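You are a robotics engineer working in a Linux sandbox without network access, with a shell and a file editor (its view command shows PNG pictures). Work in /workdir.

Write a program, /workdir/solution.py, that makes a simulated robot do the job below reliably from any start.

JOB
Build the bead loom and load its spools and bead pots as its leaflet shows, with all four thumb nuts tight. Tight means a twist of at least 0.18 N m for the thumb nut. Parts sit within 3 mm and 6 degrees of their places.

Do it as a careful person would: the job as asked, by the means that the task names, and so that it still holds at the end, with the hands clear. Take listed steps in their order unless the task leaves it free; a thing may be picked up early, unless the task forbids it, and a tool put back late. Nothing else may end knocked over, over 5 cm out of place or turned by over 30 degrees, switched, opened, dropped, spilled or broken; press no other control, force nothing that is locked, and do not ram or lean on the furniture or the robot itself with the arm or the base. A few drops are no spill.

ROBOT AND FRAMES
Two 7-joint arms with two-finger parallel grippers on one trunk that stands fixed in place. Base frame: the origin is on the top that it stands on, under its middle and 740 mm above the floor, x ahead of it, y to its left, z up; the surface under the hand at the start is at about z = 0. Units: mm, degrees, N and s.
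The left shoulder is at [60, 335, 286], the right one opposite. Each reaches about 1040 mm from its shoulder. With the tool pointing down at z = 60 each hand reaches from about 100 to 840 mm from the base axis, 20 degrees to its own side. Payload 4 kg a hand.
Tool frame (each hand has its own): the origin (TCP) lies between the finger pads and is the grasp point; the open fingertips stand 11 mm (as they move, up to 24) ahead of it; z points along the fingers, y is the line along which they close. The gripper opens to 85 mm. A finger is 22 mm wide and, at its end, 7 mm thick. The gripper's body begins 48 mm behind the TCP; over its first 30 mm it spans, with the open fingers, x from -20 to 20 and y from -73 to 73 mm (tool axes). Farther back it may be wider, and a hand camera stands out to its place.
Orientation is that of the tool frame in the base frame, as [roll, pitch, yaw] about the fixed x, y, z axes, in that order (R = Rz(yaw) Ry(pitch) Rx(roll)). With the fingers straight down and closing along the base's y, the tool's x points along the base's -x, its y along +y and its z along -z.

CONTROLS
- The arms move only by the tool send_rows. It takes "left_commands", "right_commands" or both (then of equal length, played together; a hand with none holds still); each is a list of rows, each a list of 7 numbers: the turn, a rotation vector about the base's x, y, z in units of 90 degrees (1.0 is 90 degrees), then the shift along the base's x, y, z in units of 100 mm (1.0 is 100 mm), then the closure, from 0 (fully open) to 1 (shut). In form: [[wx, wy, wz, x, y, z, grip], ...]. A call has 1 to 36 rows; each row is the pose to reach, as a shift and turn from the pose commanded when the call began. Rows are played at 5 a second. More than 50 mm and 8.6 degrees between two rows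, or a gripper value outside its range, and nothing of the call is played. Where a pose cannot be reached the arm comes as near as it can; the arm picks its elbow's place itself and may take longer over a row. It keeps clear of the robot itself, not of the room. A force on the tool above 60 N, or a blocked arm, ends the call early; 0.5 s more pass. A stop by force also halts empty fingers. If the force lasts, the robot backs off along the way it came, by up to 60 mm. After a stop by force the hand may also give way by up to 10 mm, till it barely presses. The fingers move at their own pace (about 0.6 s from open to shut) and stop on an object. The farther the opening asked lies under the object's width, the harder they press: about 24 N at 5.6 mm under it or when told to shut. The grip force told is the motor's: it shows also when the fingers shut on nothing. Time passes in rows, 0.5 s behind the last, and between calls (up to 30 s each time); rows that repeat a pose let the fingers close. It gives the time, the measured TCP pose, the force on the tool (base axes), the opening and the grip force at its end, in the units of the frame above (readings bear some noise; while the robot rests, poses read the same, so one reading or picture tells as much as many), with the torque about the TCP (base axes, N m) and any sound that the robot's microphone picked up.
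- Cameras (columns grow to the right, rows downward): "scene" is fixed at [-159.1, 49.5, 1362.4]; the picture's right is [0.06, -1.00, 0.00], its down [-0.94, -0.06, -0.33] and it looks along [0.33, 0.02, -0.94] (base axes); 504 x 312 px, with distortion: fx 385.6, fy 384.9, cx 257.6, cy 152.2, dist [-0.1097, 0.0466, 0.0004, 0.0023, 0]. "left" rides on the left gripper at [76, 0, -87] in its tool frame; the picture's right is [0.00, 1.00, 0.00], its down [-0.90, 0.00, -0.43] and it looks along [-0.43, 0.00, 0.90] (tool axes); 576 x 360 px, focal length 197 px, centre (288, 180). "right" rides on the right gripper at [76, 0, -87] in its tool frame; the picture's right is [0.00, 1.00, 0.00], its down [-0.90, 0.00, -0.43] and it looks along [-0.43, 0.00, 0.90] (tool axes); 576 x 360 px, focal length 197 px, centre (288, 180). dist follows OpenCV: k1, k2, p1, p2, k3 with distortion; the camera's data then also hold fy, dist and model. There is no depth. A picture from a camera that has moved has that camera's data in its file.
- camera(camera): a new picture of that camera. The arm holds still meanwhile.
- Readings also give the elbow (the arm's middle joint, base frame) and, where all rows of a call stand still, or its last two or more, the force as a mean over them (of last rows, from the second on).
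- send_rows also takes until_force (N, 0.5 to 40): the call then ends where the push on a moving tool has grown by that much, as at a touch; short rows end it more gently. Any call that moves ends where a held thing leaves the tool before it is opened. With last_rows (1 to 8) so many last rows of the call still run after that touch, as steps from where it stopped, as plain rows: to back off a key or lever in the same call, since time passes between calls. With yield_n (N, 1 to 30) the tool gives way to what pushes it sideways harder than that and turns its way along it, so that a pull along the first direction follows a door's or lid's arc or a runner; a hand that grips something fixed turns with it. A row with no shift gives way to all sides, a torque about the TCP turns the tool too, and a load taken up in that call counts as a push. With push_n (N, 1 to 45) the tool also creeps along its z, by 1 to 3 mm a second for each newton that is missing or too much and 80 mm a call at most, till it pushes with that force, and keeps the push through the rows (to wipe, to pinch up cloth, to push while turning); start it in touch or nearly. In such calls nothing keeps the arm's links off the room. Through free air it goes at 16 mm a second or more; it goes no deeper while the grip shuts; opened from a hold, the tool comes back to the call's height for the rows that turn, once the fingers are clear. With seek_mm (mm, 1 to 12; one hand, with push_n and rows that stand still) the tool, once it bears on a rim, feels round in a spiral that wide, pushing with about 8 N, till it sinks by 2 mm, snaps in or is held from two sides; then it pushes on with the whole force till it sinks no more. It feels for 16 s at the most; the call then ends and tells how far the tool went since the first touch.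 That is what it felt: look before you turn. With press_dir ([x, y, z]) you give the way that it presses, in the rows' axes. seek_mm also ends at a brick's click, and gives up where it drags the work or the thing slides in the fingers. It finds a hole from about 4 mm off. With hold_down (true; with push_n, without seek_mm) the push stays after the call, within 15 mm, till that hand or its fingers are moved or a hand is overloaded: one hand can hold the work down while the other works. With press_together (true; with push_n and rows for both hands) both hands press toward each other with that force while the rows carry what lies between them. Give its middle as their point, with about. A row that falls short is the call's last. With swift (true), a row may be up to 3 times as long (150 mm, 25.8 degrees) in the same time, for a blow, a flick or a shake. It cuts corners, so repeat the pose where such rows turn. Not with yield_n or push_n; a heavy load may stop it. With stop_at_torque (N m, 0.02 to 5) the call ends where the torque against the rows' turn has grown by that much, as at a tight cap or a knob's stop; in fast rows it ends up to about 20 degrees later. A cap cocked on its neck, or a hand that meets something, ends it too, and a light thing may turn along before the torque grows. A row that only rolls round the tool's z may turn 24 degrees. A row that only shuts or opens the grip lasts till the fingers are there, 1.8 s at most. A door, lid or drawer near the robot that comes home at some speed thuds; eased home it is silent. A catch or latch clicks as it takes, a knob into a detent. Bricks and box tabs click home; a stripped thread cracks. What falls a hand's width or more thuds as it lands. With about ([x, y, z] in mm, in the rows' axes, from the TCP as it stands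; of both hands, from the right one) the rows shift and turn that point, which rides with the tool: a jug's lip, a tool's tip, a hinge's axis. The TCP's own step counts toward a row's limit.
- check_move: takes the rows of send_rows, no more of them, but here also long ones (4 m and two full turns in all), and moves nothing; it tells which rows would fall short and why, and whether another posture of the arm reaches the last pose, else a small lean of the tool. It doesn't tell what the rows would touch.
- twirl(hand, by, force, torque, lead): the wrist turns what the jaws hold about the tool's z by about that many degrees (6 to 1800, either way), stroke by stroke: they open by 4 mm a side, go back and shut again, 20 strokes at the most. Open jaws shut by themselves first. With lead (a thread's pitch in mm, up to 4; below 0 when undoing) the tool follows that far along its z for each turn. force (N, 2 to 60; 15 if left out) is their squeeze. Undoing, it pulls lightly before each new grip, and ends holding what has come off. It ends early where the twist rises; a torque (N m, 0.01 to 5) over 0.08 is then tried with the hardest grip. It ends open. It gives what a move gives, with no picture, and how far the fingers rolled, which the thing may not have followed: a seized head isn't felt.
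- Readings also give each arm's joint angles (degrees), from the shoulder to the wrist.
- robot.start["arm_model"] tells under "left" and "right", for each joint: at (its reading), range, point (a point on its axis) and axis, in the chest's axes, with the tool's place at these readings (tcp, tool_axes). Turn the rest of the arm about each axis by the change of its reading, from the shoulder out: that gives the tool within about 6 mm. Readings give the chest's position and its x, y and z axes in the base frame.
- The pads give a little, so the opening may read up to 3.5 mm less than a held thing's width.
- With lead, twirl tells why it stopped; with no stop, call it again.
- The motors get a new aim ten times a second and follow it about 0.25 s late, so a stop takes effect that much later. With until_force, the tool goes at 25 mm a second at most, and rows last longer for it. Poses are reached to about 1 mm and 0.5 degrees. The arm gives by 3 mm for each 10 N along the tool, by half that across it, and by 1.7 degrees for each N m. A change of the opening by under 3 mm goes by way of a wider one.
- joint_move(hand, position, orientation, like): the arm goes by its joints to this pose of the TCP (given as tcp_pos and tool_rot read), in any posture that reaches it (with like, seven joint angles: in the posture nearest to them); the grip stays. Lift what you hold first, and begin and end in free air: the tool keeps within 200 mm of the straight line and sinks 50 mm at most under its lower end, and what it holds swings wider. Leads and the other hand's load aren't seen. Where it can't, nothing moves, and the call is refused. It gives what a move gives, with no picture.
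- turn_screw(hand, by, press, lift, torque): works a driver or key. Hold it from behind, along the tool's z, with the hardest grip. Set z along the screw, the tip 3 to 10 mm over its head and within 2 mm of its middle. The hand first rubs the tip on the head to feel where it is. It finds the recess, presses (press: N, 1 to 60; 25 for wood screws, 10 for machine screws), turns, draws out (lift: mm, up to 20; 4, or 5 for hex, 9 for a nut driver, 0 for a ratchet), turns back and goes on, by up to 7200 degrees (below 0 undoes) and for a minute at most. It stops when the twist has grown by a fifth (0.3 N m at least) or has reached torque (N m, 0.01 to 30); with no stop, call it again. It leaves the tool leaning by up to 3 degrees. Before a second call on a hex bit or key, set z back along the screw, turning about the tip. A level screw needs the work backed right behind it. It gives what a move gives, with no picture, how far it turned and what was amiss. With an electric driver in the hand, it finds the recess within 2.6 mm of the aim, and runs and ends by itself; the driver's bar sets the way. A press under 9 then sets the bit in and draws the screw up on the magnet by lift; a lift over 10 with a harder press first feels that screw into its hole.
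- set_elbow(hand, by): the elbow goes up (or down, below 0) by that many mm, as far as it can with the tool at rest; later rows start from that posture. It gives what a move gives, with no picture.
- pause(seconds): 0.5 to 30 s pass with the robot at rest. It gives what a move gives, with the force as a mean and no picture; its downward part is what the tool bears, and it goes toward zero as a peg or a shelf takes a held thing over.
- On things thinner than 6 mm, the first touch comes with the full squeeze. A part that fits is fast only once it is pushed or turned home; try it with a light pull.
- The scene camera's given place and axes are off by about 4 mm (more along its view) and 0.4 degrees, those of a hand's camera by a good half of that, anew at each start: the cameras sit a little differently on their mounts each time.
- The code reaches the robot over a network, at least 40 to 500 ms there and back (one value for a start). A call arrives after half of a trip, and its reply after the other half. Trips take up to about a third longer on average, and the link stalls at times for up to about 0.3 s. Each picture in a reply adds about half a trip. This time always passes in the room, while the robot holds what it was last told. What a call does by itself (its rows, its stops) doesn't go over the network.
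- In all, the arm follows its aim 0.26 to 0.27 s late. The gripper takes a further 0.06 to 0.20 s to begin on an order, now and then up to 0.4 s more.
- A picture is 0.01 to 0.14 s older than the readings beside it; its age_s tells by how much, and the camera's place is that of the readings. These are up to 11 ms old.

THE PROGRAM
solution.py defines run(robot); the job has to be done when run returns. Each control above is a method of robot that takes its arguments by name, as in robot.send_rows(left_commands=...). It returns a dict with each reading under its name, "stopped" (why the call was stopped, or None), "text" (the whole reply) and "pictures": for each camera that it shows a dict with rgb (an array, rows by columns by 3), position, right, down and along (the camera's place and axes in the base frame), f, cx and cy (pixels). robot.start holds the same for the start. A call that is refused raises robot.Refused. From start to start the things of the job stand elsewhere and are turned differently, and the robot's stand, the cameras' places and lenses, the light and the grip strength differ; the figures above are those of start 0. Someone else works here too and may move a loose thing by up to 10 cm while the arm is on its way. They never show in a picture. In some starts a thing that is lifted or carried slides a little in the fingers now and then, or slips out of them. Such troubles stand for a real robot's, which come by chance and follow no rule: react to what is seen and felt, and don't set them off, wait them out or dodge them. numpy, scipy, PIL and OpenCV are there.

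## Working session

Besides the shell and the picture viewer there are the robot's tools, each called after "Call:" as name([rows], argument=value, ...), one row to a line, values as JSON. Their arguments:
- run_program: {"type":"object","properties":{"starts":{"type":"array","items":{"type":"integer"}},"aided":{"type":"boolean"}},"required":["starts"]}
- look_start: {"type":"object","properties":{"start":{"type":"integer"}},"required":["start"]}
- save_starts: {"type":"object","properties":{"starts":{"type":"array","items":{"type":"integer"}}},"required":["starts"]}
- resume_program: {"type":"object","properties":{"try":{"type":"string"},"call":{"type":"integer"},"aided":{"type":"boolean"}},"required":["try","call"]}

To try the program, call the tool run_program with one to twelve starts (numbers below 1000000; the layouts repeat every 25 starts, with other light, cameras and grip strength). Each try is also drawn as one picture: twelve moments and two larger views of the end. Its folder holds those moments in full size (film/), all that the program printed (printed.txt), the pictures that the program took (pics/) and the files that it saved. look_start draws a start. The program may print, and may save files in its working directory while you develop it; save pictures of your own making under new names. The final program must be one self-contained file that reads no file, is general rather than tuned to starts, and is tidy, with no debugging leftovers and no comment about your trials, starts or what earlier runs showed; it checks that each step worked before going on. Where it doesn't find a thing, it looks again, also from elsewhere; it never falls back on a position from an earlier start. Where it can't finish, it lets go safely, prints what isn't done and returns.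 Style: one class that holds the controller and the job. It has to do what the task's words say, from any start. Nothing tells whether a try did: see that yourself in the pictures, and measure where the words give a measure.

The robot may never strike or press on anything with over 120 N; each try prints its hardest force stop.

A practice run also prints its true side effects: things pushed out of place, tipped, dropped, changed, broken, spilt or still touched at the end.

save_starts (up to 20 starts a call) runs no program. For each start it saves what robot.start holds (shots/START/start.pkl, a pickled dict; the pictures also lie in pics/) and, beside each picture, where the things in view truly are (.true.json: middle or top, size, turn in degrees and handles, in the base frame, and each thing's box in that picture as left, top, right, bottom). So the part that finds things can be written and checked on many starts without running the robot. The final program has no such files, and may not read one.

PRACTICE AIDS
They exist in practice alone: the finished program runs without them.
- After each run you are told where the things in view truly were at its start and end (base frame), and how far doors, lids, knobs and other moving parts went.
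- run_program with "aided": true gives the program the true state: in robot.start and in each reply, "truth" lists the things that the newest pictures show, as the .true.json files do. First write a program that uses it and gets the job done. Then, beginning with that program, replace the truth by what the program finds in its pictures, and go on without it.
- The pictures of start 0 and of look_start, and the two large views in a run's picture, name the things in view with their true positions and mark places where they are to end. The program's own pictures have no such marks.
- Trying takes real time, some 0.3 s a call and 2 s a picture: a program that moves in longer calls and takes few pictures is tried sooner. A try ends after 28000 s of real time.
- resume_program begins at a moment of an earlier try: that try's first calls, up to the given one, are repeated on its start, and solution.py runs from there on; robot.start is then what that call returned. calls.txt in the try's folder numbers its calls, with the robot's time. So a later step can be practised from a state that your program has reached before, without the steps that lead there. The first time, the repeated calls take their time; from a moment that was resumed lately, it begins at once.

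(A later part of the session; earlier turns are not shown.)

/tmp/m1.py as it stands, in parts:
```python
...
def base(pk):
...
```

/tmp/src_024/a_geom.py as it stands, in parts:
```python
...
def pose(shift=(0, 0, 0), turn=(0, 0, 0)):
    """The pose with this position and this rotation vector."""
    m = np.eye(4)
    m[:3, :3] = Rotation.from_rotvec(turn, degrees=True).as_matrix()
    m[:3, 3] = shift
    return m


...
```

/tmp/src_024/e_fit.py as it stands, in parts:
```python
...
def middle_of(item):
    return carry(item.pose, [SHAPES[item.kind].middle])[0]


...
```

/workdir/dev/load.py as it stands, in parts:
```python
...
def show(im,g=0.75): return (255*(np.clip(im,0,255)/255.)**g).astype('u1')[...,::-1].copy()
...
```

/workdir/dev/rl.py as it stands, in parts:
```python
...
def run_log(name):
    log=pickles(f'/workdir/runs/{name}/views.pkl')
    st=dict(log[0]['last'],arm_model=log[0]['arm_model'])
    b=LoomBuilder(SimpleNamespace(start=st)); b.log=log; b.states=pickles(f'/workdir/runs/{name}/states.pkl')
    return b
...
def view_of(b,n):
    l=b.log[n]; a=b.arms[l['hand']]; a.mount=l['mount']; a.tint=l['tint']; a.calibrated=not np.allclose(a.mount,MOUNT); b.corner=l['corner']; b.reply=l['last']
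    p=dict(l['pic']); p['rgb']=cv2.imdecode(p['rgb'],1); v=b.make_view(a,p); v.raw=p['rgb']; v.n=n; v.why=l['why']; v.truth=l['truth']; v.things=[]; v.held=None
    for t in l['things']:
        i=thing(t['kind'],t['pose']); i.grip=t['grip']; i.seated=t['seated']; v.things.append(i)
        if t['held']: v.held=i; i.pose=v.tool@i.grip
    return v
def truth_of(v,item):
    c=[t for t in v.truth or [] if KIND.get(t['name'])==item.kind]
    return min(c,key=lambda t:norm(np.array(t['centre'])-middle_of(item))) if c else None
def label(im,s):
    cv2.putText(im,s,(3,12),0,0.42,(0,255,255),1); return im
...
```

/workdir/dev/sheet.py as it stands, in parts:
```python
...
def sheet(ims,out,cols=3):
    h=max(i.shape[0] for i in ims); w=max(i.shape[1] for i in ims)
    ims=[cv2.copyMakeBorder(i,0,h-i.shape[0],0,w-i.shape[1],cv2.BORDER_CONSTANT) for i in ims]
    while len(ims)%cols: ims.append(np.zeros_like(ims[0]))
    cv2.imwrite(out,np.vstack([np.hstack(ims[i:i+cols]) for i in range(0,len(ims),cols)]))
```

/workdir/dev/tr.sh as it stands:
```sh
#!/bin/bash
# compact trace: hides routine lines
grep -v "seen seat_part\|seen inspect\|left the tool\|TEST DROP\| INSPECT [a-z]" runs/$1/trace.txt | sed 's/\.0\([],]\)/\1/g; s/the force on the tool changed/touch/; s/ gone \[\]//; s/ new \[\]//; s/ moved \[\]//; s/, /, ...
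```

Call:
run_program(starts=[65,66,67,68,69,70,71,72,73,74], aided=true)

```text
start 65: the program ran to its end; ended at 2793 s after 928 calls; force stops 0; side effects: none; picture: runs/027_start65/film.png
truly, at the start (base frame, mm): loom base middle [312.0, 251.0, 47.0], turned -90.0 degrees; loom cheek middle [73.0, 498.0, 26.0], turned 84.0 degrees; loom cheek middle [388.0, 462.0, 26.0], turned 21.0 degrees; loom cheek middle [138.0, -20.0, 26.0], turned -64.0 degrees; loom cheek middle [20.0, 156.0, 26.0], turned -116.0 degrees; warp roller middle [272.0, 457.0, 12.0], turned -99.0 degrees; comb bar middle [307.0, 523.0, 10.0], turned -86.0 degrees; warp roller middle [321.0, -7.0, 12.0], turned 163.0 degrees; comb bar middle [207.0, -5.0, 10.0], turned -12.0 degrees; spool pin middle [175.0, 432.0, 31.0], turned -58.0 degrees; blue thread spool middle [423.0, 160.0, 18.0], turned -5.0 degrees; yellow thread spool middle [423.0, 289.0, 18.0], turned 115.0 degrees; red bead pot middle [437.0, -13.0, 16.0], turned 145.0 degrees; white bead pot middle [224.0, 575.0, 16.0], turned -147.0 degrees; teal bead pot middle [421.0, 220.0, 16.0], turned -105.0 degrees; thumb nut middle [416.0, 540.0, 8.0], turned -32.0 degrees
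truly, at the end (base frame, mm): loom base middle [311.0, 251.0, 47.0], turned -91.0 degrees; loom cheek middle [260.0, 354.0, 44.0], turned 89.0 degrees; loom cheek middle [339.0, 352.0, 44.0], turned 88.0 degrees; loom cheek middle [334.0, 148.0, 44.0], turned -92.0 degrees; loom cheek middle [255.0, 150.0, 44.0], turned -91.0 degrees; warp roller middle [300.0, 372.0, 44.0], turned -92.0 degrees; comb bar middle [300.0, 329.0, 79.0], turned -91.0 degrees; spool pin middle [361.0, 222.0, 36.0], turned 8.0 degrees; warp roller middle [294.0, 130.0, 44.0], turned -91.0 degrees; comb bar middle [296.0, 173.0, 79.0], turned 89.0 degrees; spool pin middle [362.0, 277.0, 36.0], turned -59.0 degrees; blue thread spool middle [361.0, 278.0, 46.0], turned 8.0 degrees; yellow thread spool middle [361.0, 222.0, 46.0], turned 69.0 degrees; red bead pot middle [286.0, 292.0, 21.0], turned 83.0 degrees; white bead pot middle [285.0, 252.0, 21.0], turned -139.0 degrees; teal bead pot middle [285.0, 211.0, 21.0], turned -91.0 degrees
LEFT []
cpu 139 wall 3568 rss 415 {'STAGE': 2, 'SEARCH': 3, 'SEEK': 1}

start 66: the program did not end by itself; ended at 27247 s after 8359 calls; force stops 0; side effects: none; picture: runs/027_start66/film.png
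truly, at the start (base frame, mm): loom base middle [359.0, 367.0, 47.0], turned -90.0 degrees; loom cheek middle [250.0, 649.0, 26.0], turned 64.0 degrees; loom cheek middle [139.0, 255.0, 26.0], turned 135.0 degrees; loom cheek middle [137.0, 139.0, 26.0], turned -35.0 degrees; warp roller middle [382.0, 698.0, 12.0], turned -96.0 degrees; comb bar middle [445.0, 637.0, 10.0], turned 106.0 degrees; spool pin middle [249.0, 293.0, 31.0], turned -98.0 degrees; warp roller middle [423.0, 56.0, 12.0], turned 10.0 degrees; comb bar middle [390.0, 170.0, 10.0], turned -87.0 degrees; spool pin middle [502.0, 168.0, 31.0], turned 84.0 degrees; blue thread spool middle [228.0, 207.0, 18.0], turned 118.0 degrees; yellow thread spool middle [349.0, 596.0, 18.0], turned 105.0 degrees; red bead pot middle [478.0, 324.0, 16.0], turned -89.0 degrees; white bead pot middle [465.0, 517.0, 16.0], turned -106.0 degrees; teal bead pot middle [473.0, 447.0, 16.0], turned -93.0 degrees; thumb nut middle [170.0, 382.0, 8.0], turned 40.0 degrees
truly, at the end (base frame, mm): loom base middle [290.0, 330.0, 47.0], turned -88.0 degrees; loom cheek middle [319.0, 229.0, 44.0], turned -89.0 degrees; loom cheek middle [314.0, 433.0, 44.0], turned 89.0 degrees; loom cheek middle [238.0, 227.0, 44.0], turned -91.0 degrees; loom cheek middle [471.0, 116.0, 26.0], turned -15.0 degrees; warp roller middle [166.0, 120.0, 12.0], turned -78.0 degrees; comb bar middle [274.0, 407.0, 79.0], turned 91.0 degrees; spool pin middle [207.0, 316.0, 7.0], turned 163.0 degrees; warp roller middle [274.0, 452.0, 39.0], turned 81.0 degrees; comb bar middle [285.0, 273.0, 79.0], turned -122.0 degrees; spool pin middle [502.0, 168.0, 31.0], turned 84.0 degrees; blue thread spool middle [195.0, 214.0, 18.0], turned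 122.0 degrees; red bead pot middle [478.0, 324.0, 16.0], turned -89.0 degrees; white bead pot middle [465.0, 517.0, 16.0], turned -106.0 degrees; teal bead pot middle [473.0, 447.0, 16.0], turned -93.0 degrees; thumb nut middle [314.0, 409.0, 90.0], turned 138.0 degrees

start 67: the program ran to its end; ended at 2192 s after 833 calls; force stops 0; side effects: none; picture: runs/027_start67/film.png
truly, at the start (base frame, mm): loom base middle [316.0, 223.0, 47.0], turned -89.0 degrees; loom cheek middle [112.0, 455.0, 26.0], turned 5.0 degrees; loom cheek middle [192.0, 455.0, 26.0], turned -131.0 degrees; loom cheek middle [422.0, -65.0, 26.0], turned 45.0 degrees; loom cheek middle [107.0, -52.0, 26.0], turned -93.0 degrees; warp roller middle [355.0, 415.0, 12.0], turned -88.0 degrees; comb bar middle [316.0, 458.0, 10.0], turned -91.0 degrees; spool pin middle [207.0, 167.0, 31.0], turned 80.0 degrees; warp roller middle [377.0, 13.0, 12.0], turned -91.0 degrees; comb bar middle [305.0, -80.0, 10.0], turned -171.0 degrees; spool pin middle [32.0, 124.0, 31.0], turned 119.0 degrees; blue thread spool middle [217.0, -11.0, 18.0], turned -48.0 degrees; yellow thread spool middle [257.0, 501.0, 18.0], turned -171.0 degrees; red bead pot middle [426.0, 194.0, 16.0], turned -39.0 degrees; white bead pot middle [433.0, 273.0, 16.0], turned -90.0 degrees; teal bead pot middle [429.0, 327.0, 16.0], turned -154.0 degrees
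truly, at the end (base frame, mm): loom base middle [316.0, 223.0, 47.0], turned -89.0 degrees; loom cheek middle [344.0, 120.0, 44.0], turned -89.0 degrees; loom cheek middle [264.0, 119.0, 44.0], turned -89.0 degrees; loom cheek middle [261.0, 325.0, 44.0], turned 91.0 degrees; loom cheek middle [341.0, 325.0, 44.0], turned 90.0 degrees; warp roller middle [304.0, 101.0, 44.0], turned -89.0 degrees; comb bar middle [300.0, 300.0, 79.0], turned -90.0 degrees; warp roller middle [301.0, 345.0, 44.0], turned -90.0 degrees; comb bar middle [303.0, 145.0, 79.0], turned -89.0 degrees; blue thread spool middle [365.0, 253.0, 46.0], turned -46.0 degrees; yellow thread spool middle [366.0, 195.0, 46.0], turned 144.0 degrees; red bead pot middle [290.0, 263.0, 21.0], turned 23.0 degrees; white bead pot middle [289.0, 223.0, 21.0], turned -104.0 degrees; teal bead pot middle [291.0, 183.0, 21.0], turned -154.0 degrees; thumb nut middle [343.0, 145.0, 90.0], turned -149.0 degrees; thumb nut middle [263.0, 144.0, 90.0], turned 115.0 degrees
LEFT ['a nut is not in its place']
cpu 140 wall 2978 rss 441 {'STAGE': 2, 'SEARCH': 6, 'PICK FAILED': 2, 'TRAVEL FAILED': 1, 'DROPPED': 1}

start 68: the program ran to its end; ended at 2511 s after 889 calls; force stops 0; side effects: none; picture: runs/027_start68/film.png
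truly, at the start (base frame, mm): loom base middle [353.0, 490.0, 47.0], turned -88.0 degrees; loom cheek middle [78.0, 595.0, 26.0], turned 18.0 degrees; loom cheek middle [136.0, 770.0, 26.0], turned 124.0 degrees; loom cheek middle [170.0, 311.0, 26.0], turned -35.0 degrees; loom cheek middle [347.0, 260.0, 26.0], turned -175.0 degrees; warp roller middle [239.0, 685.0, 12.0], turned 79.0 degrees; comb bar middle [443.0, 760.0, 10.0], turned -142.0 degrees; spool pin middle [137.0, 382.0, 31.0], turned 25.0 degrees; warp roller middle [373.0, 310.0, 12.0], turned -90.0 degrees; comb bar middle [430.0, 184.0, 10.0], turned -85.0 degrees; spool pin middle [152.0, 252.0, 31.0], turned -112.0 degrees; blue thread spool middle [225.0, 240.0, 18.0], turned -108.0 degrees; yellow thread spool middle [463.0, 545.0, 18.0], turned -96.0 degrees; red bead pot middle [473.0, 323.0, 16.0], turned -129.0 degrees; white bead pot middle [468.0, 451.0, 16.0], turned 30.0 degrees; teal bead pot middle [476.0, 399.0, 16.0], turned -3.0 degrees
truly, at the end (base frame, mm): loom base middle [351.0, 491.0, 47.0], turned -89.0 degrees; loom cheek middle [380.0, 388.0, 44.0], turned -89.0 degrees; loom cheek middle [294.0, 591.0, 44.0], turned 91.0 degrees; loom cheek middle [300.0, 387.0, 44.0], turned -89.0 degrees; loom cheek middle [375.0, 593.0, 44.0], turned 91.0 degrees; warp roller middle [342.0, 368.0, 44.0], turned 91.0 degrees; comb bar middle [336.0, 568.0, 79.0], turned -89.0 degrees; spool pin middle [400.0, 520.0, 36.0], turned -49.0 degrees; warp roller middle [334.0, 612.0, 44.0], turned -88.0 degrees; comb bar middle [338.0, 413.0, 79.0], turned 91.0 degrees; blue thread spool middle [400.0, 521.0, 46.0], turned -107.0 degrees; yellow thread spool middle [402.0,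 463.0, 46.0], turned -154.0 degrees; red bead pot middle [324.0, 531.0, 21.0], turned 165.0 degrees; white bead pot middle [325.0, 490.0, 21.0], turned 61.0 degrees; teal bead pot middle [325.0, 450.0, 21.0], turned 43.0 degrees; thumb nut middle [299.0, 411.0, 90.0], turned -123.0 degrees
LEFT ['a red pot is not in its place']
cpu 131 wall 3242 rss 373 {'TRUE SLIDE': 2, 'TRAVEL FAILED': 1, 'DROPPED': 1, 'SEARCH': 7, 'SEEK': 2}

start 69: the program ran to its end; ended at 2449 s after 823 calls; force stops 0; side effects: none; picture: runs/027_start69/film.png
truly, at the start (base frame, mm): loom base middle [347.0, 402.0, 47.0], turned -92.0 degrees; loom cheek middle [148.0, 669.0, 26.0], turned -140.0 degrees; loom cheek middle [145.0, 417.0, 26.0], turned -32.0 degrees; loom cheek middle [239.0, 200.0, 26.0], turned -100.0 degrees; loom cheek middle [315.0, 131.0, 26.0], turned -166.0 degrees; warp roller middle [376.0, 602.0, 12.0], turned -85.0 degrees; comb bar middle [504.0, 655.0, 10.0], turned -88.0 degrees; spool pin middle [104.0, 556.0, 31.0], turned 29.0 degrees; warp roller middle [384.0, 212.0, 12.0], turned -85.0 degrees; comb bar middle [450.0, 92.0, 10.0], turned -22.0 degrees; spool pin middle [47.0, 186.0, 31.0], turned 117.0 degrees; blue thread spool middle [458.0, 314.0, 18.0], turned -94.0 degrees; yellow thread spool middle [484.0, 242.0, 18.0], turned 110.0 degrees; red bead pot middle [462.0, 443.0, 16.0], turned -92.0 degrees; white bead pot middle [267.0, 629.0, 16.0], turned 19.0 degrees; teal bead pot middle [481.0, 600.0, 16.0], turned 47.0 degrees
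truly, at the end (base frame, mm): loom base middle [345.0, 403.0, 47.0], turned -92.0 degrees; loom cheek middle [295.0, 507.0, 44.0], turned 88.0 degrees; loom cheek middle [288.0, 302.0, 44.0], turned -92.0 degrees; loom cheek middle [374.0, 504.0, 44.0], turned 88.0 degrees; loom cheek middle [368.0, 299.0, 44.0], turned -92.0 degrees; warp roller middle [329.0, 282.0, 44.0], turned -92.0 degrees; comb bar middle [333.0, 482.0, 79.0], turned -92.0 degrees; spool pin middle [396.0, 429.0, 36.0], turned 42.0 degrees; warp roller middle [336.0, 525.0, 44.0], turned -92.0 degrees; comb bar middle [329.0, 326.0, 79.0], turned 88.0 degrees; spool pin middle [394.0, 374.0, 36.0], turned 144.0 degrees; blue thread spool middle [396.0, 430.0, 46.0], turned -66.0 degrees; yellow thread spool middle [394.0, 374.0, 46.0], turned 78.0 degrees; red bead pot middle [321.0, 444.0, 21.0], turned -125.0 degrees; white bead pot middle [320.0, 405.0, 21.0], turned 17.0 degrees; teal bead pot middle [318.0, 365.0, 21.0], turned 0.0 degrees
LEFT []
cpu 125 wall 3214 rss 442 {'SEARCH': 1}

start 70: the program ran to its end; ended at 2714 s after 1046 calls; force stops 0; side effects: none; picture: runs/027_start70/film.png
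truly, at the start (base frame, mm): loom base middle [359.0, 405.0, 47.0], turned -90.0 degrees; loom cheek middle [43.0, 657.0, 26.0], turned -168.0 degrees; loom cheek middle [57.0, 189.0, 26.0], turned -159.0 degrees; loom cheek middle [509.0, 128.0, 26.0], turned 139.0 degrees; warp roller middle [396.0, 602.0, 12.0], turned -91.0 degrees; comb bar middle [372.0, 668.0, 10.0], turned 107.0 degrees; warp roller middle [347.0, 167.0, 12.0], turned 118.0 degrees; comb bar middle [148.0, 157.0, 10.0], turned -21.0 degrees; spool pin middle [256.0, 151.0, 31.0], turned -30.0 degrees; blue thread spool middle [210.0, 101.0, 18.0], turned 28.0 degrees; yellow thread spool middle [508.0, 650.0, 18.0], turned -26.0 degrees; red bead pot middle [474.0, 315.0, 16.0], turned -47.0 degrees; white bead pot middle [471.0, 522.0, 16.0], turned -97.0 degrees; teal bead pot middle [480.0, 396.0, 16.0], turned -95.0 degrees; thumb nut middle [276.0, 603.0, 8.0], turned 89.0 degrees; thumb nut middle [254.0, 267.0, 12.0], turned -159.0 degrees
truly, at the end (base frame, mm): loom base middle [358.0, 405.0, 47.0], turned -90.0 degrees; loom cheek middle [303.0, 507.0, 44.0], turned 90.0 degrees; loom cheek middle [384.0, 302.0, 44.0], turned -90.0 degrees; loom cheek middle [304.0, 303.0, 44.0], turned -90.0 degrees; loom cheek middle [383.0, 507.0, 44.0], turned 90.0 degrees; warp roller middle [344.0, 283.0, 44.0], turned -90.0 degrees; comb bar middle [345.0, 327.0, 79.0], turned -90.0 degrees; spool pin middle [408.0, 377.0, 36.0], turned 18.0 degrees; warp roller middle [344.0, 527.0, 44.0], turned -90.0 degrees; comb bar middle [343.0, 483.0, 79.0], turned 90.0 degrees; spool pin middle [408.0, 433.0, 36.0], turned 74.0 degrees; blue thread spool middle [408.0, 433.0, 46.0],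 turned 118.0 degrees; yellow thread spool middle [409.0, 376.0, 46.0], turned -85.0 degrees; red bead pot middle [332.0, 446.0, 21.0], turned -15.0 degrees; white bead pot middle [331.0, 405.0, 21.0], turned -83.0 degrees; teal bead pot middle [332.0, 364.0, 21.0], turned -95.0 degrees
LEFT []
cpu 181 wall 3414 rss 433 {'DROPPED': 2, 'TRAVEL FAILED': 6, 'SEARCH': 8, 'PICK FAILED': 3, 'STAGE': 4}

start 71: the program ran to its end; ended at 3062 s after 1965 calls; force stops 0; side effects: none; picture: runs/027_start71/film.png
truly, at the start (base frame, mm): loom base middle [359.0, 105.0, 47.0], turned -90.0 degrees; loom cheek middle [240.0, 302.0, 26.0], turned 16.0 degrees; loom cheek middle [138.0, 230.0, 26.0], turned -50.0 degrees; loom cheek middle [78.0, -120.0, 26.0], turned -40.0 degrees; loom cheek middle [100.0, -25.0, 26.0], turned -84.0 degrees; warp roller middle [385.0, 284.0, 12.0], turned -89.0 degrees; comb bar middle [201.0, 374.0, 10.0], turned 123.0 degrees; spool pin middle [263.0, 45.0, 31.0], turned 85.0 degrees; warp roller middle [406.0, -106.0, 12.0], turned -66.0 degrees; comb bar middle [256.0, -79.0, 10.0], turned -105.0 degrees; spool pin middle [165.0, -50.0, 31.0], turned 22.0 degrees; blue thread spool middle [487.0, -22.0, 18.0], turned 162.0 degrees; yellow thread spool middle [480.0, 228.0, 18.0], turned -85.0 degrees; red bead pot middle [478.0, 36.0, 16.0], turned 24.0 degrees; white bead pot middle [475.0, 174.0, 16.0], turned -171.0 degrees; teal bead pot middle [351.0, 374.0, 16.0], turned -40.0 degrees
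truly, at the end (base frame, mm): loom base middle [362.0, 94.0, 47.0], turned -91.0 degrees; loom cheek middle [307.0, -8.0, 44.0], turned -92.0 degrees; loom cheek middle [388.0, -9.0, 44.0], turned -91.0 degrees; loom cheek middle [389.0, 196.0, 44.0], turned 90.0 degrees; loom cheek middle [310.0, 198.0, 44.0], turned 89.0 degrees; warp roller middle [350.0, 216.0, 44.0], turned -91.0 degrees; comb bar middle [350.0, 172.0, 80.0], turned 89.0 degrees; spool pin middle [263.0, 45.0, 31.0], turned 85.0 degrees; warp roller middle [348.0, -29.0, 44.0], turned 89.0 degrees; comb bar middle [347.0, 16.0, 80.0], turned -91.0 degrees; spool pin middle [165.0, -50.0, 31.0], turned 22.0 degrees; blue thread spool middle [320.0, -172.0, 18.0], turned 117.0 degrees; yellow thread spool middle [480.0, 228.0, 18.0], turned -85.0 degrees; red bead pot middle [478.0, 36.0, 16.0], turned 24.0 degrees; white bead pot middle [475.0, 174.0, 16.0], turned -171.0 degrees; teal bead pot middle [351.0, 374.0, 16.0], turned -40.0 degrees
LEFT ['a nut is not in its place', 'a nut is not in its place', 'a nut is not in its place', 'a red pot is not in its place', 'a white pot is not in its place', 'a teal pot is not in its place', 'a pin is not in its place', 'a pin is not in its place', 'a blue spool is not in its place', 'a yellow spool is not in its place', 'a thumb nut is not tight']
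cpu 516 wall 3498 rss 422 {'SEEK': 9, 'INSERT FAILED': 2, 'SEARCH': 18, 'STAGE': 10, 'TRUE SLIDE': 1, 'PICK FAILED': 1, 'TRAVEL FAILED': 3}

start 72: the program ran to its end; ended at 4789 s after 1775 calls; force stops 0; side effects: none; picture: runs/027_start72/film.png
truly, at the start (base frame, mm): loom base middle [320.0, 363.0, 47.0], turned -90.0 degrees; loom cheek middle [291.0, 614.0, 26.0], turned 129.0 degrees; loom cheek middle [270.0, 555.0, 26.0], turned 177.0 degrees; loom cheek middle [136.0, 165.0, 26.0], turned -105.0 degrees; loom cheek middle [406.0, 34.0, 26.0], turned 138.0 degrees; warp roller middle [55.0, 484.0, 12.0], turned -7.0 degrees; comb bar middle [460.0, 624.0, 10.0], turned -107.0 degrees; warp roller middle [326.0, 146.0, 12.0], turned -95.0 degrees; comb bar middle [315.0, 100.0, 10.0], turned -90.0 degrees; spool pin middle [178.0, 102.0, 31.0], turned 169.0 degrees; blue thread spool middle [210.0, 53.0, 18.0], turned -71.0 degrees; yellow thread spool middle [423.0, 543.0, 18.0], turned 10.0 degrees; red bead pot middle [428.0, 240.0, 16.0], turned 90.0 degrees; white bead pot middle [427.0, 442.0, 16.0], turned -81.0 degrees; teal bead pot middle [225.0, 156.0, 16.0], turned 100.0 degrees; thumb nut middle [75.0, 160.0, 8.0], turned -65.0 degrees
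truly, at the end (base frame, mm): loom base middle [319.0, 362.0, 47.0], turned -90.0 degrees; loom cheek middle [344.0, 465.0, 44.0], turned 90.0 degrees; loom cheek middle [265.0, 465.0, 44.0], turned 90.0 degrees; loom cheek middle [345.0, 261.0, 44.0], turned -88.0 degrees; loom cheek middle [266.0, 260.0, 44.0], turned -89.0 degrees; warp roller middle [307.0, 241.0, 44.0], turned -89.0 degrees; comb bar middle [304.0, 440.0, 79.0], turned -90.0 degrees; spool pin middle [369.0, 334.0, 36.0], turned -10.0 degrees; warp roller middle [305.0, 485.0, 44.0], turned -90.0 degrees; comb bar middle [304.0, 284.0, 79.0], turned -91.0 degrees; spool pin middle [369.0, 390.0, 36.0], turned -176.0 degrees; blue thread spool middle [369.0, 391.0, 46.0], turned 64.0 degrees; yellow thread spool middle [369.0, 335.0, 46.0], turned -35.0 degrees; red bead pot middle [293.0, 402.0, 21.0], turned 76.0 degrees; white bead pot middle [293.0, 363.0, 21.0], turned -140.0 degrees; teal bead pot middle [293.0, 322.0, 21.0], turned 130.0 degrees
LEFT ['a nut is not in its place', 'a nut is not in its place', 'a red pot is not in its place']
cpu 635 wall 5264 rss 441 {'DROPPED': 3, 'SEARCH': 24, 'PICK FAILED': 10, 'TRAVEL FAILED': 2, 'STAGE': 8, 'SEEK': 7, 'INSERT FAILED': 2}

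start 73: the program ran to its end; ended at 2315 s after 806 calls; force stops 0; side effects: none; picture: runs/027_start73/film.png
truly, at the start (base frame, mm): loom base middle [359.0, 105.0, 47.0], turned -90.0 degrees; loom cheek middle [191.0, 358.0, 26.0], turned -17.0 degrees; loom cheek middle [144.0, 109.0, 26.0], turned -49.0 degrees; loom cheek middle [283.0, -204.0, 26.0], turned 34.0 degrees; loom cheek middle [282.0, -136.0, 26.0], turned -171.0 degrees; warp roller middle [434.0, 319.0, 12.0], turned -90.0 degrees; comb bar middle [293.0, 375.0, 10.0], turned 126.0 degrees; spool pin middle [74.0, 190.0, 31.0], turned -43.0 degrees; warp roller middle [377.0, -149.0, 12.0], turned 10.0 degrees; comb bar middle [487.0, -163.0, 10.0], turned -84.0 degrees; spool pin middle [95.0, 12.0, 31.0], turned 16.0 degrees; blue thread spool middle [479.0, -108.0, 18.0], turned 151.0 degrees; yellow thread spool middle [262.0, 299.0, 18.0], turned -93.0 degrees; red bead pot middle [466.0, 5.0, 16.0], turned -99.0 degrees; white bead pot middle [408.0, 386.0, 16.0], turned 52.0 degrees; teal bead pot middle [467.0, 90.0, 16.0], turned -27.0 degrees
truly, at the end (base frame, mm): loom base middle [358.0, 106.0, 47.0], turned -90.0 degrees; loom cheek middle [304.0, 207.0, 44.0], turned 90.0 degrees; loom cheek middle [385.0, 3.0, 44.0], turned -90.0 degrees; loom cheek middle [384.0, 208.0, 44.0], turned 90.0 degrees; loom cheek middle [305.0, 3.0, 44.0], turned -90.0 degrees; warp roller middle [345.0, -16.0, 44.0], turned -89.0 degrees; comb bar middle [345.0, 183.0, 79.0], turned 90.0 degrees; spool pin middle [409.0, 78.0, 36.0], turned -133.0 degrees; warp roller middle [344.0, 227.0, 44.0], turned 91.0 degrees; comb bar middle [344.0, 27.0, 79.0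], turned -90.0 degrees; spool pin middle [408.0, 134.0, 36.0], turned 17.0 degrees; blue thread spool middle [408.0, 135.0, 46.0], turned 152.0 degrees; yellow thread spool middle [409.0, 78.0, 46.0], turned -93.0 degrees; red bead pot middle [332.0, 146.0, 21.0], turned 171.0 degrees; white bead pot middle [333.0, 105.0, 21.0], turned 22.0 degrees; teal bead pot middle [333.0, 66.0, 21.0], turned -12.0 degrees
LEFT []
cpu 115 wall 3238 rss 425 {'SEARCH': 2, 'SEEK': 1}

start 74: the program ran to its end; ended at 2827 s after 954 calls; force stops 0; side effects: none; picture: runs/027_start74/film.png
truly, at the start (base frame, mm): loom base middle [359.0, 105.0, 47.0], turned -90.0 degrees; loom cheek middle [139.0, 225.0, 26.0], turned -114.0 degrees; loom cheek middle [492.0, 378.0, 26.0], turned 87.0 degrees; loom cheek middle [467.0, -159.0, 26.0], turned 2.0 degrees; loom cheek middle [278.0, -210.0, 26.0], turned 165.0 degrees; warp roller middle [361.0, 293.0, 12.0], turned -83.0 degrees; comb bar middle [344.0, 375.0, 10.0], turned -87.0 degrees; spool pin middle [245.0, 283.0, 31.0], turned -2.0 degrees; warp roller middle [113.0, -1.0, 12.0], turned 3.0 degrees; comb bar middle [344.0, -95.0, 10.0], turned -66.0 degrees; spool pin middle [263.0, 110.0, 31.0], turned 154.0 degrees; blue thread spool middle [368.0, -185.0, 18.0], turned 75.0 degrees; yellow thread spool middle [476.0, 236.0, 18.0], turned 46.0 degrees; red bead pot middle [254.0, -85.0, 16.0], turned 98.0 degrees; white bead pot middle [477.0, 169.0, 16.0], turned -83.0 degrees; teal bead pot middle [477.0, 93.0, 16.0], turned -130.0 degrees
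truly, at the end (base frame, mm): loom base middle [358.0, 104.0, 47.0], turned -90.0 degrees; loom cheek middle [305.0, 206.0, 44.0], turned 90.0 degrees; loom cheek middle [304.0, 1.0, 44.0], turned -90.0 degrees; loom cheek middle [384.0, 206.0, 44.0], turned 90.0 degrees; loom cheek middle [383.0, 1.0, 44.0], turned -90.0 degrees; warp roller middle [345.0, -18.0, 44.0], turned -90.0 degrees; comb bar middle [344.0, 182.0, 79.0], turned -90.0 degrees; warp roller middle [345.0, 225.0, 44.0], turned 90.0 degrees; comb bar middle [344.0, 26.0, 79.0], turned -90.0 degrees; blue thread spool middle [407.0, 132.0, 46.0], turned 105.0 degrees; yellow thread spool middle [409.0, 76.0, 46.0], turned 1.0 degrees; red bead pot middle [333.0, 144.0, 21.0], turned 127.0 degrees; white bead pot middle [331.0, 105.0, 21.0], turned -113.0 degrees; teal bead pot middle [332.0, 65.0, 21.0], turned -165.0 degrees; thumb nut middle [384.0, 182.0, 90.0], turned -46.0 degrees; thumb nut middle [304.0, 182.0, 90.0], turned 70.0 degrees
LEFT []
cpu 123 wall 3679 rss 397 {'TRAVEL FAILED': 1, 'TRUE SLIDE': 2, 'SEARCH': 2, 'PICK FAILED': 2}
```

```bash
cd /workdir && wc -l runs/027_start*/trace.txt && bash dev/tr.sh 027_start66 190 | head -70
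```

```text
   143 runs/027_start65/trace.txt
  2353 runs/027_start66/trace.txt
   119 runs/027_start67/trace.txt
   133 runs/027_start68/trace.txt
   118 runs/027_start69/trace.txt
   151 runs/027_start70/trace.txt
   584 runs/027_start71/trace.txt
   275 runs/027_start72/trace.txt
   112 runs/027_start73/trace.txt
   151 runs/027_start74/trace.txt
  4139 total
104 kit True [508. 710.] 23 {} ['left','right'] cpu 42 wall 184
156   DROPPED cheek at [268,246,171] had gap 16.1 in seat_part
179   SEARCH [205,193] 110 views 22-28 gone ['cheek[139,254,26]t0'] new ['cheek[125,277,26]t0 0.78','cheek[180,188,8]t90 0.68'] moved ['blue spool[228,206,18]t0>blue spool[232,210,18]t0']
275   DROPPED cheek at [66,526,210] had gap 16.1 in pick_up
287   SEARCH [64,527] 60 views 34-37 new ['cheek[36,514,8]t90 0.72']
287   PICK FAILED
287 PLAN cheek[125,277,26]t0 left c7=g0+3+5 t30/30 gap33 seat[102,-54] 2s
313   WAY OUT cheek[125,277,26]t0 [12,-4,0]
314   slide pick_up touch  miss [-10.2,4.2,-1.2] F [0.2,-0.9,1.2] gap 15.9
325   TRUE SLIDE 39 [0.6,2.5,-10.3]
327   TRUE SLIDE 40 [-0.4,2.3,-9.9]
334   slide insert touch  miss [0.1,0.2,81.3] F [-0.3,-0.2,0.6] gap 15.9
334   SEEK it sank and bears again,or is held from two sidese ['rst touch: [-0.6,-4.9,-14]']
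350   slide insert touch  miss [-0.3,-0.2,65] F [-0.2,2.6,-2.4] gap 15.9
403   SEARCH [300,268] 29 views 42-54 gone ['cheek[304,265,44]t0']
403 PLAN cheek[180,188,8]t90 left c28=g5+4+11 t30/60 gap85 STAGE 3s
472   SEARCH [257,127] 32 views 57-61
507   slide insert touch  miss [-0.3,-1,55.7] F [0.7,-0.6,-0.2] gap 15.7
508   slide insert touch  miss [0.1,0.1,54.5] F [0.8,0.2,0.7] gap 15.7
512 PLAN cheek[36,514,8]t90 right c29=g5+14+3 t60/30 gap39 STAGE 1s
520   TRAVEL FAILED right [-1,-25,0,60,-1,60,-79] [120,73,30,40,35,51,-89]  way False
520   PICK FAILED
520 PLAN cheek[36,514,8]t90 right c30=g5+14+3 t60/30 gap85 STAGE 1s
520   TRAVEL FAILED right [-1,-25,0,60,-1,60,-79] [118,72,30,44,37,46,-90]  way False
520   PICK FAILED
520 PLAN cheek[36,514,8]t90 left c31=g9+8+6 t46/45 gap50 STAGE 2s
569   slide set_down touch  miss [0.3,-0.1,3.9] F [-0.6,0.2,-0.3] gap 22.2
591   SEARCH [259,130] 30 views 68-72 moved ['cheek[258,130,28]t0>cheek[259,131,26]t0']
638 PLAN cheek NONE 0s
682   SEARCH [358,367] 61 views 77-87
835   SEARCH [250,318] 584 views 88-113
835 PLAN cheek NONE 0s
864   SEARCH [358,367] 61 views 114-120
1033   SEARCH [250,318] 584 views 121-145
1033 STEP FAILED cheek
1066   slide insert touch  miss [0.2,-0.1,10.5] F [-0.5,0,-0.8] gap 19.8
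1068   slide insert touch  miss [-0.2,-0.2,11.7] F [-1.4,0.6,-0.7] gap 19.1
1068   SEEK  ['first touch: [-5.2,0.3,-7]']
1087   slide insert touch  miss [-4.3,0.3,-1.3] F [0.3,-0.6,0.8] gap 19.1
1087   TRUE SLIDE 149 [-0.5,-0.2,5.3]
1087   seen sight_base 149 0.21=0.26x0.65 n274 [0.1,0.7] -0.2
1089   SEEK  ['first touch: [-5.7,2.1,-2.5]']
1107   INSERT FAILED
1108   slide rise  miss [-3,1,-3.9] F [-0.7,0.2,-0.2] gap 19.1
1117   slide set_down touch  miss [0.1,1.2,7.3] F [-0.1,0.1,-0.1] gap 19.1
1130   seen sight_base 151 0.26=0.32x0.64 n173 [0.9,1.8] -0.6
1130   SEARCH [259,130] 30 views 151-153 gone ['roller[259,130,23]t0'] new ['roller[264,139,12]t0 0.63']
1163   seen sight_base 155 0.17=0.21x0.68 n387 [0.4,2.5] -0.2
1178   TRUE SLIDE 158 [0.1,-4.3,-1]
1179   TRUE SLIDE 159 [-0.1,-4.4,-1.1]
1182   TRUE SLIDE 160 [4.4,-0.3,-1.3]
1184   TRUE SLIDE 161 [4.2,0.5,-1.6]
1184   seen sight_base 156 0.29=0.37x0.59 n2956 [0,0.7] -0.2
1184   seen sight_base 156 0.26=0.36x0.52 n2764 [0.8,0.5] -0.3
1184   seen sight_base 156 0.22=0.29x0.56 n2845 [0.9,-0.5] -0.3
1184   seen sight_base 156 0.24=0.32x0.57 n2957 [-0.4,-0.7] -0.3
1184   seen sight_base 156 0.26=0.35x0.58 n2874 [-0.3,-1.2] -0.2
1184   seen sight_base 156 0.22=0.29x0.61 n1886 [1,2.1] 0.9
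1184   base False [-14.9,2.5] 1.06
1195   TRUE SLIDE 162 [-4.8,-0.4,0.1]
1199   slide insert touch  miss [0.8,-0.3,12.6] F [0.3,0.3,-0.2] gap 19.1
1199   TRUE SLIDE 163 [-4.3,0.3,1.4]
1200   slide insert touch  miss [-0.2,-0.4,13] F [0.7,-0.5,-0.5] gap 19.1
1200   SEEK it sank and bears again,or is held from two sidese ['first touch: [2.4,-0.6,-7.4]']
1206   TRUE SLIDE 164 [-3.2,-0.3,5.2]
1208   SEEK  ['first touch: [-6.2,0.5,-3]']
1226   INSERT FAILED
1236   slide set_down touch  miss [0.3,0.4,7.4] F [0.3,-0.9,-1.5] gap 19.1
1248   seen sight_base 166 0.22=0.28x0.63 n790 [-0.5,0.5] 0.2
1248   SEARCH [259,130] 30 views 166-168 gone ['roller[259,130,24]t0'] new ['roller[253,129,12]t0 0.61']
```

```bash
cd /workdir && for s in 67 68; do echo == $s; bash dev/tr.sh 027_start$s 200 | grep -v "spin \|twirl" | tail -32; done
```

```text
== 67
127 kit True [460. 510.] 25 {} ['left','right'] cpu 49 wall 262
209   REFUSED it found no way there; nothing moved [400,111,275] [33,15,0,95,0,70,-17]
250 PLAN cheek[112,455,26]t0 left c8=g2+3+3 t30/30 gap33 seat[102,26] 5s
296 PLAN cheek[193,455,26]t0 left c13=g1+3+1 t18/15 gap44 STAGE 8s
355   SEARCH [389,-73] 32 views 37-40
442   SEARCH [367,14] 38 views 49-53 gone ['roller[377,12,12]t0'] new ['roller[338,56,12]t0 0.53']
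442   PICK FAILED
485 PLAN roller[338,56,12]t0 left c14=g2+9+2 t15/0 gap27 seat[-122,-14] 3s
555   SEARCH [302,98] 29 views 65-70
1008   tight 2318.0
1388   tight 2293.0
1388 PLAN nut[128,280,8]t0 right c8=g2+3+3 t30/30 gap43 seat[-78,26] 1s
1433   REFUSED it found no way there; nothing moved [371,-329,897] [0,-25,0,60,0,60,-88]
1435   REFUSED it found no way there; nothing moved [371,-329,897] [0,-25,0,60,0,60,-88]
1435   TRAVEL FAILED right [27,13,1,85,-0,82,-88] [0,-25,0,60,0,60,-88]  way True
1754   tight 2262.0
1754 PLAN nut NONE 7s
1754   PUSH nut[135,337,12]t57 None
1775   SEARCH [153,334] 23 views 97-100
1775 PLAN nut[136,337,12]t57 left c51=g7+17+6 t51/48 gap43 STAGE 5s
1789   seen pick_up 101 0.51=0.69x0.56 n70 [-1.4,1.1] -0.5
1798   slide rise  miss [-0.2,0.1,-85.5] F [0.1,0.8,-0.1] gap 0.1
1801   DROPPED nut at [144,346,172] had gap 22.5 in pick_up
1827   SEARCH [161,349] 50 views 102-107 new ['nut[113,316,8]t0 0.57']
1827   PICK FAILED
1827 PLAN nut NONE 9s
1827   PUSH nut[113,316,8]t0 None
1844   SEARCH [141,311] 17 views 108-110
1844 STEP FAILED nut
2192 LEFT ['a nut is not in its place']
== 68
227   slide insert touch  miss [0.3,0.3,15.3] F [-1.3,-3.6,0.8] gap 16.3
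472   DROPPED comb at [376,370,159] had gap 20.1 in seat_part
500   SEARCH [396,281] 110 views 50-57 new ['comb[424,243,9]t0 0.66']
642   slide insert touch  miss [0.4,0.2,5.1] F [0,0.4,1.1] gap 23.8
966   tight 2202.0
1318   tight 2212.0
1669   tight 2218.0
1669 PLAN nut[109,435,8]t0 left c7=g1+4+2 t30/30 gap43 seat[-78,-54] 1s
1706   slide insert touch  miss [1,-0.7,8.5] F [-0.1,-0.1,1.2] gap 24.5
1706   SEEK it sank and bears again,or is held from two sidese ['first touch: [-2.7,0.7,-6.1]']
2027   tight 2216.0
2073   slide insert touch  miss [1.8,0.1,14.8] F [0.7,0.4,1.5] gap 28.3
2073   SEEK it sank and bears again,or is held from two sidese ['first touch: [-2.8,-0.5,0.3]']
2140   seen pick_up 100 0.42=0.59x0.49 n72 [0,-0.5] 0.0
2196   SEARCH [324,532] 30 views 107-112 moved ['red pot[324,531,22]t0>red pot[323,532,20]t175']
2209   SEARCH [323,447] 29 views 113-116 moved ['teal pot[325,451,21]t0>teal pot[325,450,20]t3']
2209   INSPECT FAILED red pot views 104-116
2209 PLAN red pot NONE 4s
2209   PUSH red pot[323,532,20]t175 None
2237   SEARCH [318,536] 28 views 117-122
2237 PLAN red pot NONE 4s
2237   PUSH red pot[323,531,20]t175 None
2262   SEARCH [318,536] 28 views 123-128
2262 STEP FAILED red pot
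2455 PLAN red pot NONE 4s
2455   PUSH red pot[323,532,20]t175 None
2482   SEARCH [318,536] 28 views 154-159
2482 PLAN red pot NONE 4s
2482   PUSH red pot[323,531,20]t175 None
2506   SEARCH [318,536] 28 views 160-165
2506 STEP FAILED red pot
2511 LEFT ['a red pot is not in its place']
```

```bash
cd /workdir && bash dev/tr.sh 027_start71 200 | grep -v "spin \|twirl" | head -60; grep -n "twirl\|spin" runs/027_start71/trace.txt | head -12 | cut -c1-200
```

```text
106 kit True [510. 410.] 24 {} ['left','right'] cpu 35 wall 219
282   slide insert touch  miss [0.1,0.2,77.3] F [0,-0.2,0.9] gap 16.1
282   SEEK  ['first touch: [4.5,-9.2,-0.4]']
306   slide insert  miss [-3,-5.1,-4.7] F [-1.2,0.1,-0.3] gap 16.1
308   seen sight_base 33 0.33=0.37x0.81 n208 [4.2,-0.9] -0.8
308   base True [4.2,-0.9] -0.77
318   slide insert touch  miss [0.8,0.6,78.7] F [-0.7,-0.1,1] gap 16.1
318   SEEK  [' first touch: [3.8,4.4,-0.1]']
336   slide insert  miss [0,-2.6,-4.8] F [-0.3,-0.1,-0.1] gap 16.1
336   INSERT FAILED
351   slide set_down touch  miss [-0.3,-0.5,0.7] F [-0.6,-0.7,0.7] gap 16.1
371   SEARCH [159,-153] 29 views 35-38
404   base True [0.2,-2.5] -0.25
406   base True [-0.1,-1.6] -0.03
411   slide insert touch  miss [-0.4,0.6,79] F [-0.5,0.8,1.2] gap 16.2
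411   SEEK  ['rst touch: [-1.7,-8.8,-71]']
445   slide insert touch  miss [0.4,-0.3,78.6] F [-0.8,0.2,0.6] gap 16.2
445   SEEK  ['rst touch: [-0.5,-7.5,-72]']
465   INSERT FAILED
499   SEARCH [159,-153] 29 views 44-48
541   slide insert touch  miss [0.2,0.1,78.5] F [0.1,0.2,0.7] gap 15.8
541   SEEK  ['first touch: [4.8,-1.9,-2.9]']
561   slide insert touch  miss [-1.9,-3.1,31.1] F [-0.7,0,1] gap 15.8
636   SEARCH [386,-4] 28 views 53-70 gone ['cheek[388,-4,44]t0']
636 PLAN cheek[100,-25,26]t0 left c10=g3+4+3 t30/30 gap33 seat[102,26] 1s
669   base True [0.5,1.1] 0.17
678   slide insert touch  miss [0.4,-0.3,78.3] F [-0.3,0,-0.8] gap 15.9
678   SEEK  ['first touch: [-5.1,3.8,-0.7]']
697   slide insert  miss [1,3.2,-5.1] F [0.7,-0.2,0] gap 15.9
705   slide insert touch  miss [0,0.1,77] F [0,0.7,1] gap 15.9
705   SEEK  ['first touch: [1.5,-5,-1]']
725   slide insert touch  miss [-1.7,-0.9,31.1] F [0.2,0.2,-0.6] gap 15.9
731   base True [0.2,1.9] -0.05
750   base True [-0.2,-1.5] -0.04
812   SEARCH [388,-2] 29 views 76-92 gone ['cheek[388,-1,44]t0'] new ['cheek[422,-77,26]t90 0.43']
812 PLAN cheek[422,-77,26]t90 left c26=g4+9+5 t46/45 gap85 STAGE 1s
828   seen pick_up 93 0.38=0.41x0.88 n159 [0.6,-0.3] 2.2
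853   slide set_down touch  miss [-0.4,0,2] F [-0.1,-1,1.2] gap 72.9
878   seen sight_base 95 0.39=0.43x0.79 n661 [-0.1,-0.1] 0.0
894   SEARCH [157,-152] 29 views 95-103 gone ['cheek[154,-150,33]t0'] new ['cheek[155,-150,26]t0 0.75']
940   slide insert touch  miss [0,-0.1,78.8] F [0.1,-0.5,-0.3] gap 16.0
940   SEEK  ['first touch: [4.2,-2.3,-3.1]']
960   slide insert touch  miss [-0.8,-3.8,30.7] F [-0.7,0.9,1.2] gap 16.0
964   TRUE SLIDE 107 [0.1,-12.8,-1.8]
973   slide insert touch  miss [0.6,-0.7,43.6] F [-0.9,0.7,-0.2] gap 16.0
974   slide insert touch  miss [-0.8,0.5,33] F [-0.6,0.3,-0.3] gap 16.0
999   base True [0.1,-3.8] -0.04
1063   SEARCH [386,-4] 28 views 109-126 gone ['cheek[388,-5,44]t0'] new ['cheek[383,-72,18]t90 0.67']
1063 PLAN roller[385,285,12]t0 left c9=g0+1+0 t0/0 gap37 STAGE 3s
1103   slide set_down touch  miss [0.5,-0.3,0.7] F [0,-0.3,0.3] gap 20.0
1129   SEARCH [161,-152] 28 views 129-135
1129 PLAN roller[406,-106,12]t0 left c12=g3+1+0 t0/0 gap40 STAGE 3s
1148   seen pick_up 136 0.21=0.40x0.29 n98 [-0.2,2.5] -1.7
1192   SEARCH [399,-109] 55 views 137-147 gone ['roller[406,-106,12]t0','blue spool[487,-21,18]t0'] new ['roller[415,-119,12]t0 0.65','blue spool[465,-1,18]t0 0.70']
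1192   PICK FAILED
1192 PLAN blue spool[465,-1,18]t0 left c9=g0+1+0 t0/0 gap44 STAGE 3s
1231   slide set_down touch  miss [-0.1,-0.6,1.9] F [-0.5,-0.6,1.3] gap 27.1
1244   SEARCH [321,-171] 29 views 150-152
1244 PLAN roller[415,-119,12]t0 left c11=g3+0+0 t0/0 gap52 STAGE 6s
1286   slide set_down touch  miss [0.6,0.5,1.4] F [0.2,-0.2,0.5] gap 24.0
```

```bash
cd /workdir && head -22 runs/027_start71/trace.txt | cut -c1-190; cat > /tmp/t1.py <<'E'
exec(open('/workdir/dev/rl.py').read())
b=run_log('027_start71'); ims=[]
for n in range(24,36):
    v=view_of(b,n); base=v.things[0]; t=truth_of(v,base)
    s=f"{n} {v.why} {b.log[n]['clock']:.0f}"
    if t: s+=f" base err {(middle_of(base)-t['centre'])[:2].round(1)} {np.degrees(np.arctan2(base.pose[1,0],base.pose[0,0]))-t['yaw']:.1f}"
    if v.held:
        t=truth_of(v,v.held); s+=f" held {(middle_of(v.held)-t['centre']).round(1)} yaw {np.degrees(np.arctan2(v.held.pose[1,0],v.held.pose[0,0])):.1f} {t['yaw']}" if t else ''
    print(s)
    if n in (30,31,32,33): ims.append(label(show(v.raw),str(n)))
sheet(ims,'/workdir/v/a.png',2)
E
python /tmp/t1.py 2>&1 | tail -14
```

```text
106 kit True [510. 410.] 24 {} ['left', 'right'] cpu 35 wall 219
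106 PLAN cheek[241.0, 303.0, 26.0]t0 left c4=g1+1+2 t15/15 gap33 seat[102.0, -54.0] 12s w270
183   seen seat_part 25 0.76=0.83x0.84 n127 [0.3, 0.8] 0.1
183 PLAN cheek[78.0, -120.0, 26.0]t0 left c4=g2+2+1 t15/15 gap33 seat[-102.0, 26.0] 6s w333
234   seen seat_part 29 0.77=0.80x0.91 n92 [-0.3, -0.4] -0.1
234 PLAN cheek[138.0, 230.0, 26.0]t0 right c5=g2+2+2 t15/15 gap33 seat[102.0, 26.0] 3s w411
282   slide insert the force on the tool changed  miss [0.1, 0.2, 77.3] F [0.0, -0.2, 0.9] gap 16.1
282   SEEK  ['first touch: [4.5, -9.2, -0.4]']
306   slide insert  miss [-3.0, -5.1, -4.7] F [-1.2, 0.1, -0.3] gap 16.1
308   seen sight_base 33 0.33=0.37x0.81 n208 [4.2, -0.9] -0.8
308   base True [4.2, -0.9] -0.77
318   slide insert the force on the tool changed  miss [0.8, 0.6, 78.7] F [-0.7, -0.1, 1.0] gap 16.1
318   SEEK  [' first touch: [3.8, 4.4, -0.1]']
336   slide insert  miss [0.0, -2.6, -4.8] F [-0.3, -0.1, -0.1] gap 16.1
336   INSERT FAILED
351   slide set_down the force on the tool changed  miss [-0.3, -0.5, 0.7] F [-0.6, -0.7, 0.7] gap 16.1
371   SEARCH [159.0, -153.0] 29 views 35-38 gone [] new [] moved []
371 PLAN cheek[160.0, -152.0, 26.0]t0 left c3=g1+1+1 t0/0 gap33 seat[-102.0, -54.0] 2s w687
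404   base True [0.2, -2.5] -0.25
406   base True [-0.1, -1.6] -0.03
411   slide insert the force on the tool changed  miss [-0.4, 0.6, 79.0] F [-0.5, 0.8, 1.2] gap 16.2
411   SEEK  ['rst touch: [-1.7, -8.8, -71.0]']
24 insert 170 base err [0.6 0.7] -0.0 held [ 0.4 -0.5  0.2] yaw -90.0 -90.0
25 let_go 181 base err [0.4 0.4] 0.0
26 pick_up 201 base err [0.2 0.4] 0.1
27 seat_part 215 base err [0.2 0.4] 0.1 held [0.2 0.1 0.2] yaw 89.8 90.0
28 insert 217 base err [0.2 0.6] -0.0 held [-0.1  0.8  0.3] yaw 89.8 90.0
29 let_go 233 base err [0.4 0.5] 0.0
30 pick_up 263 base err [0.2 0.2] 0.0
31 seat_part 275 base err [0.2 0.2] 0.0 held [ 0.4 -1.  -0.4] yaw -89.9 -90.0
32 insert 277 base err [0.5 0.2] 0.1 held [-0.3 -0.   0. ] yaw -89.9 -90.0
33 insert 308 base err [-3.6 13.4] 1.1 held [-0.2  0.4 -0.2] yaw -90.0 -90.0
34 let_go 355 base err [ 0.6 12.5] 0.3
35 look_over 360 base err [ 0.6 12.5] 0.3
```

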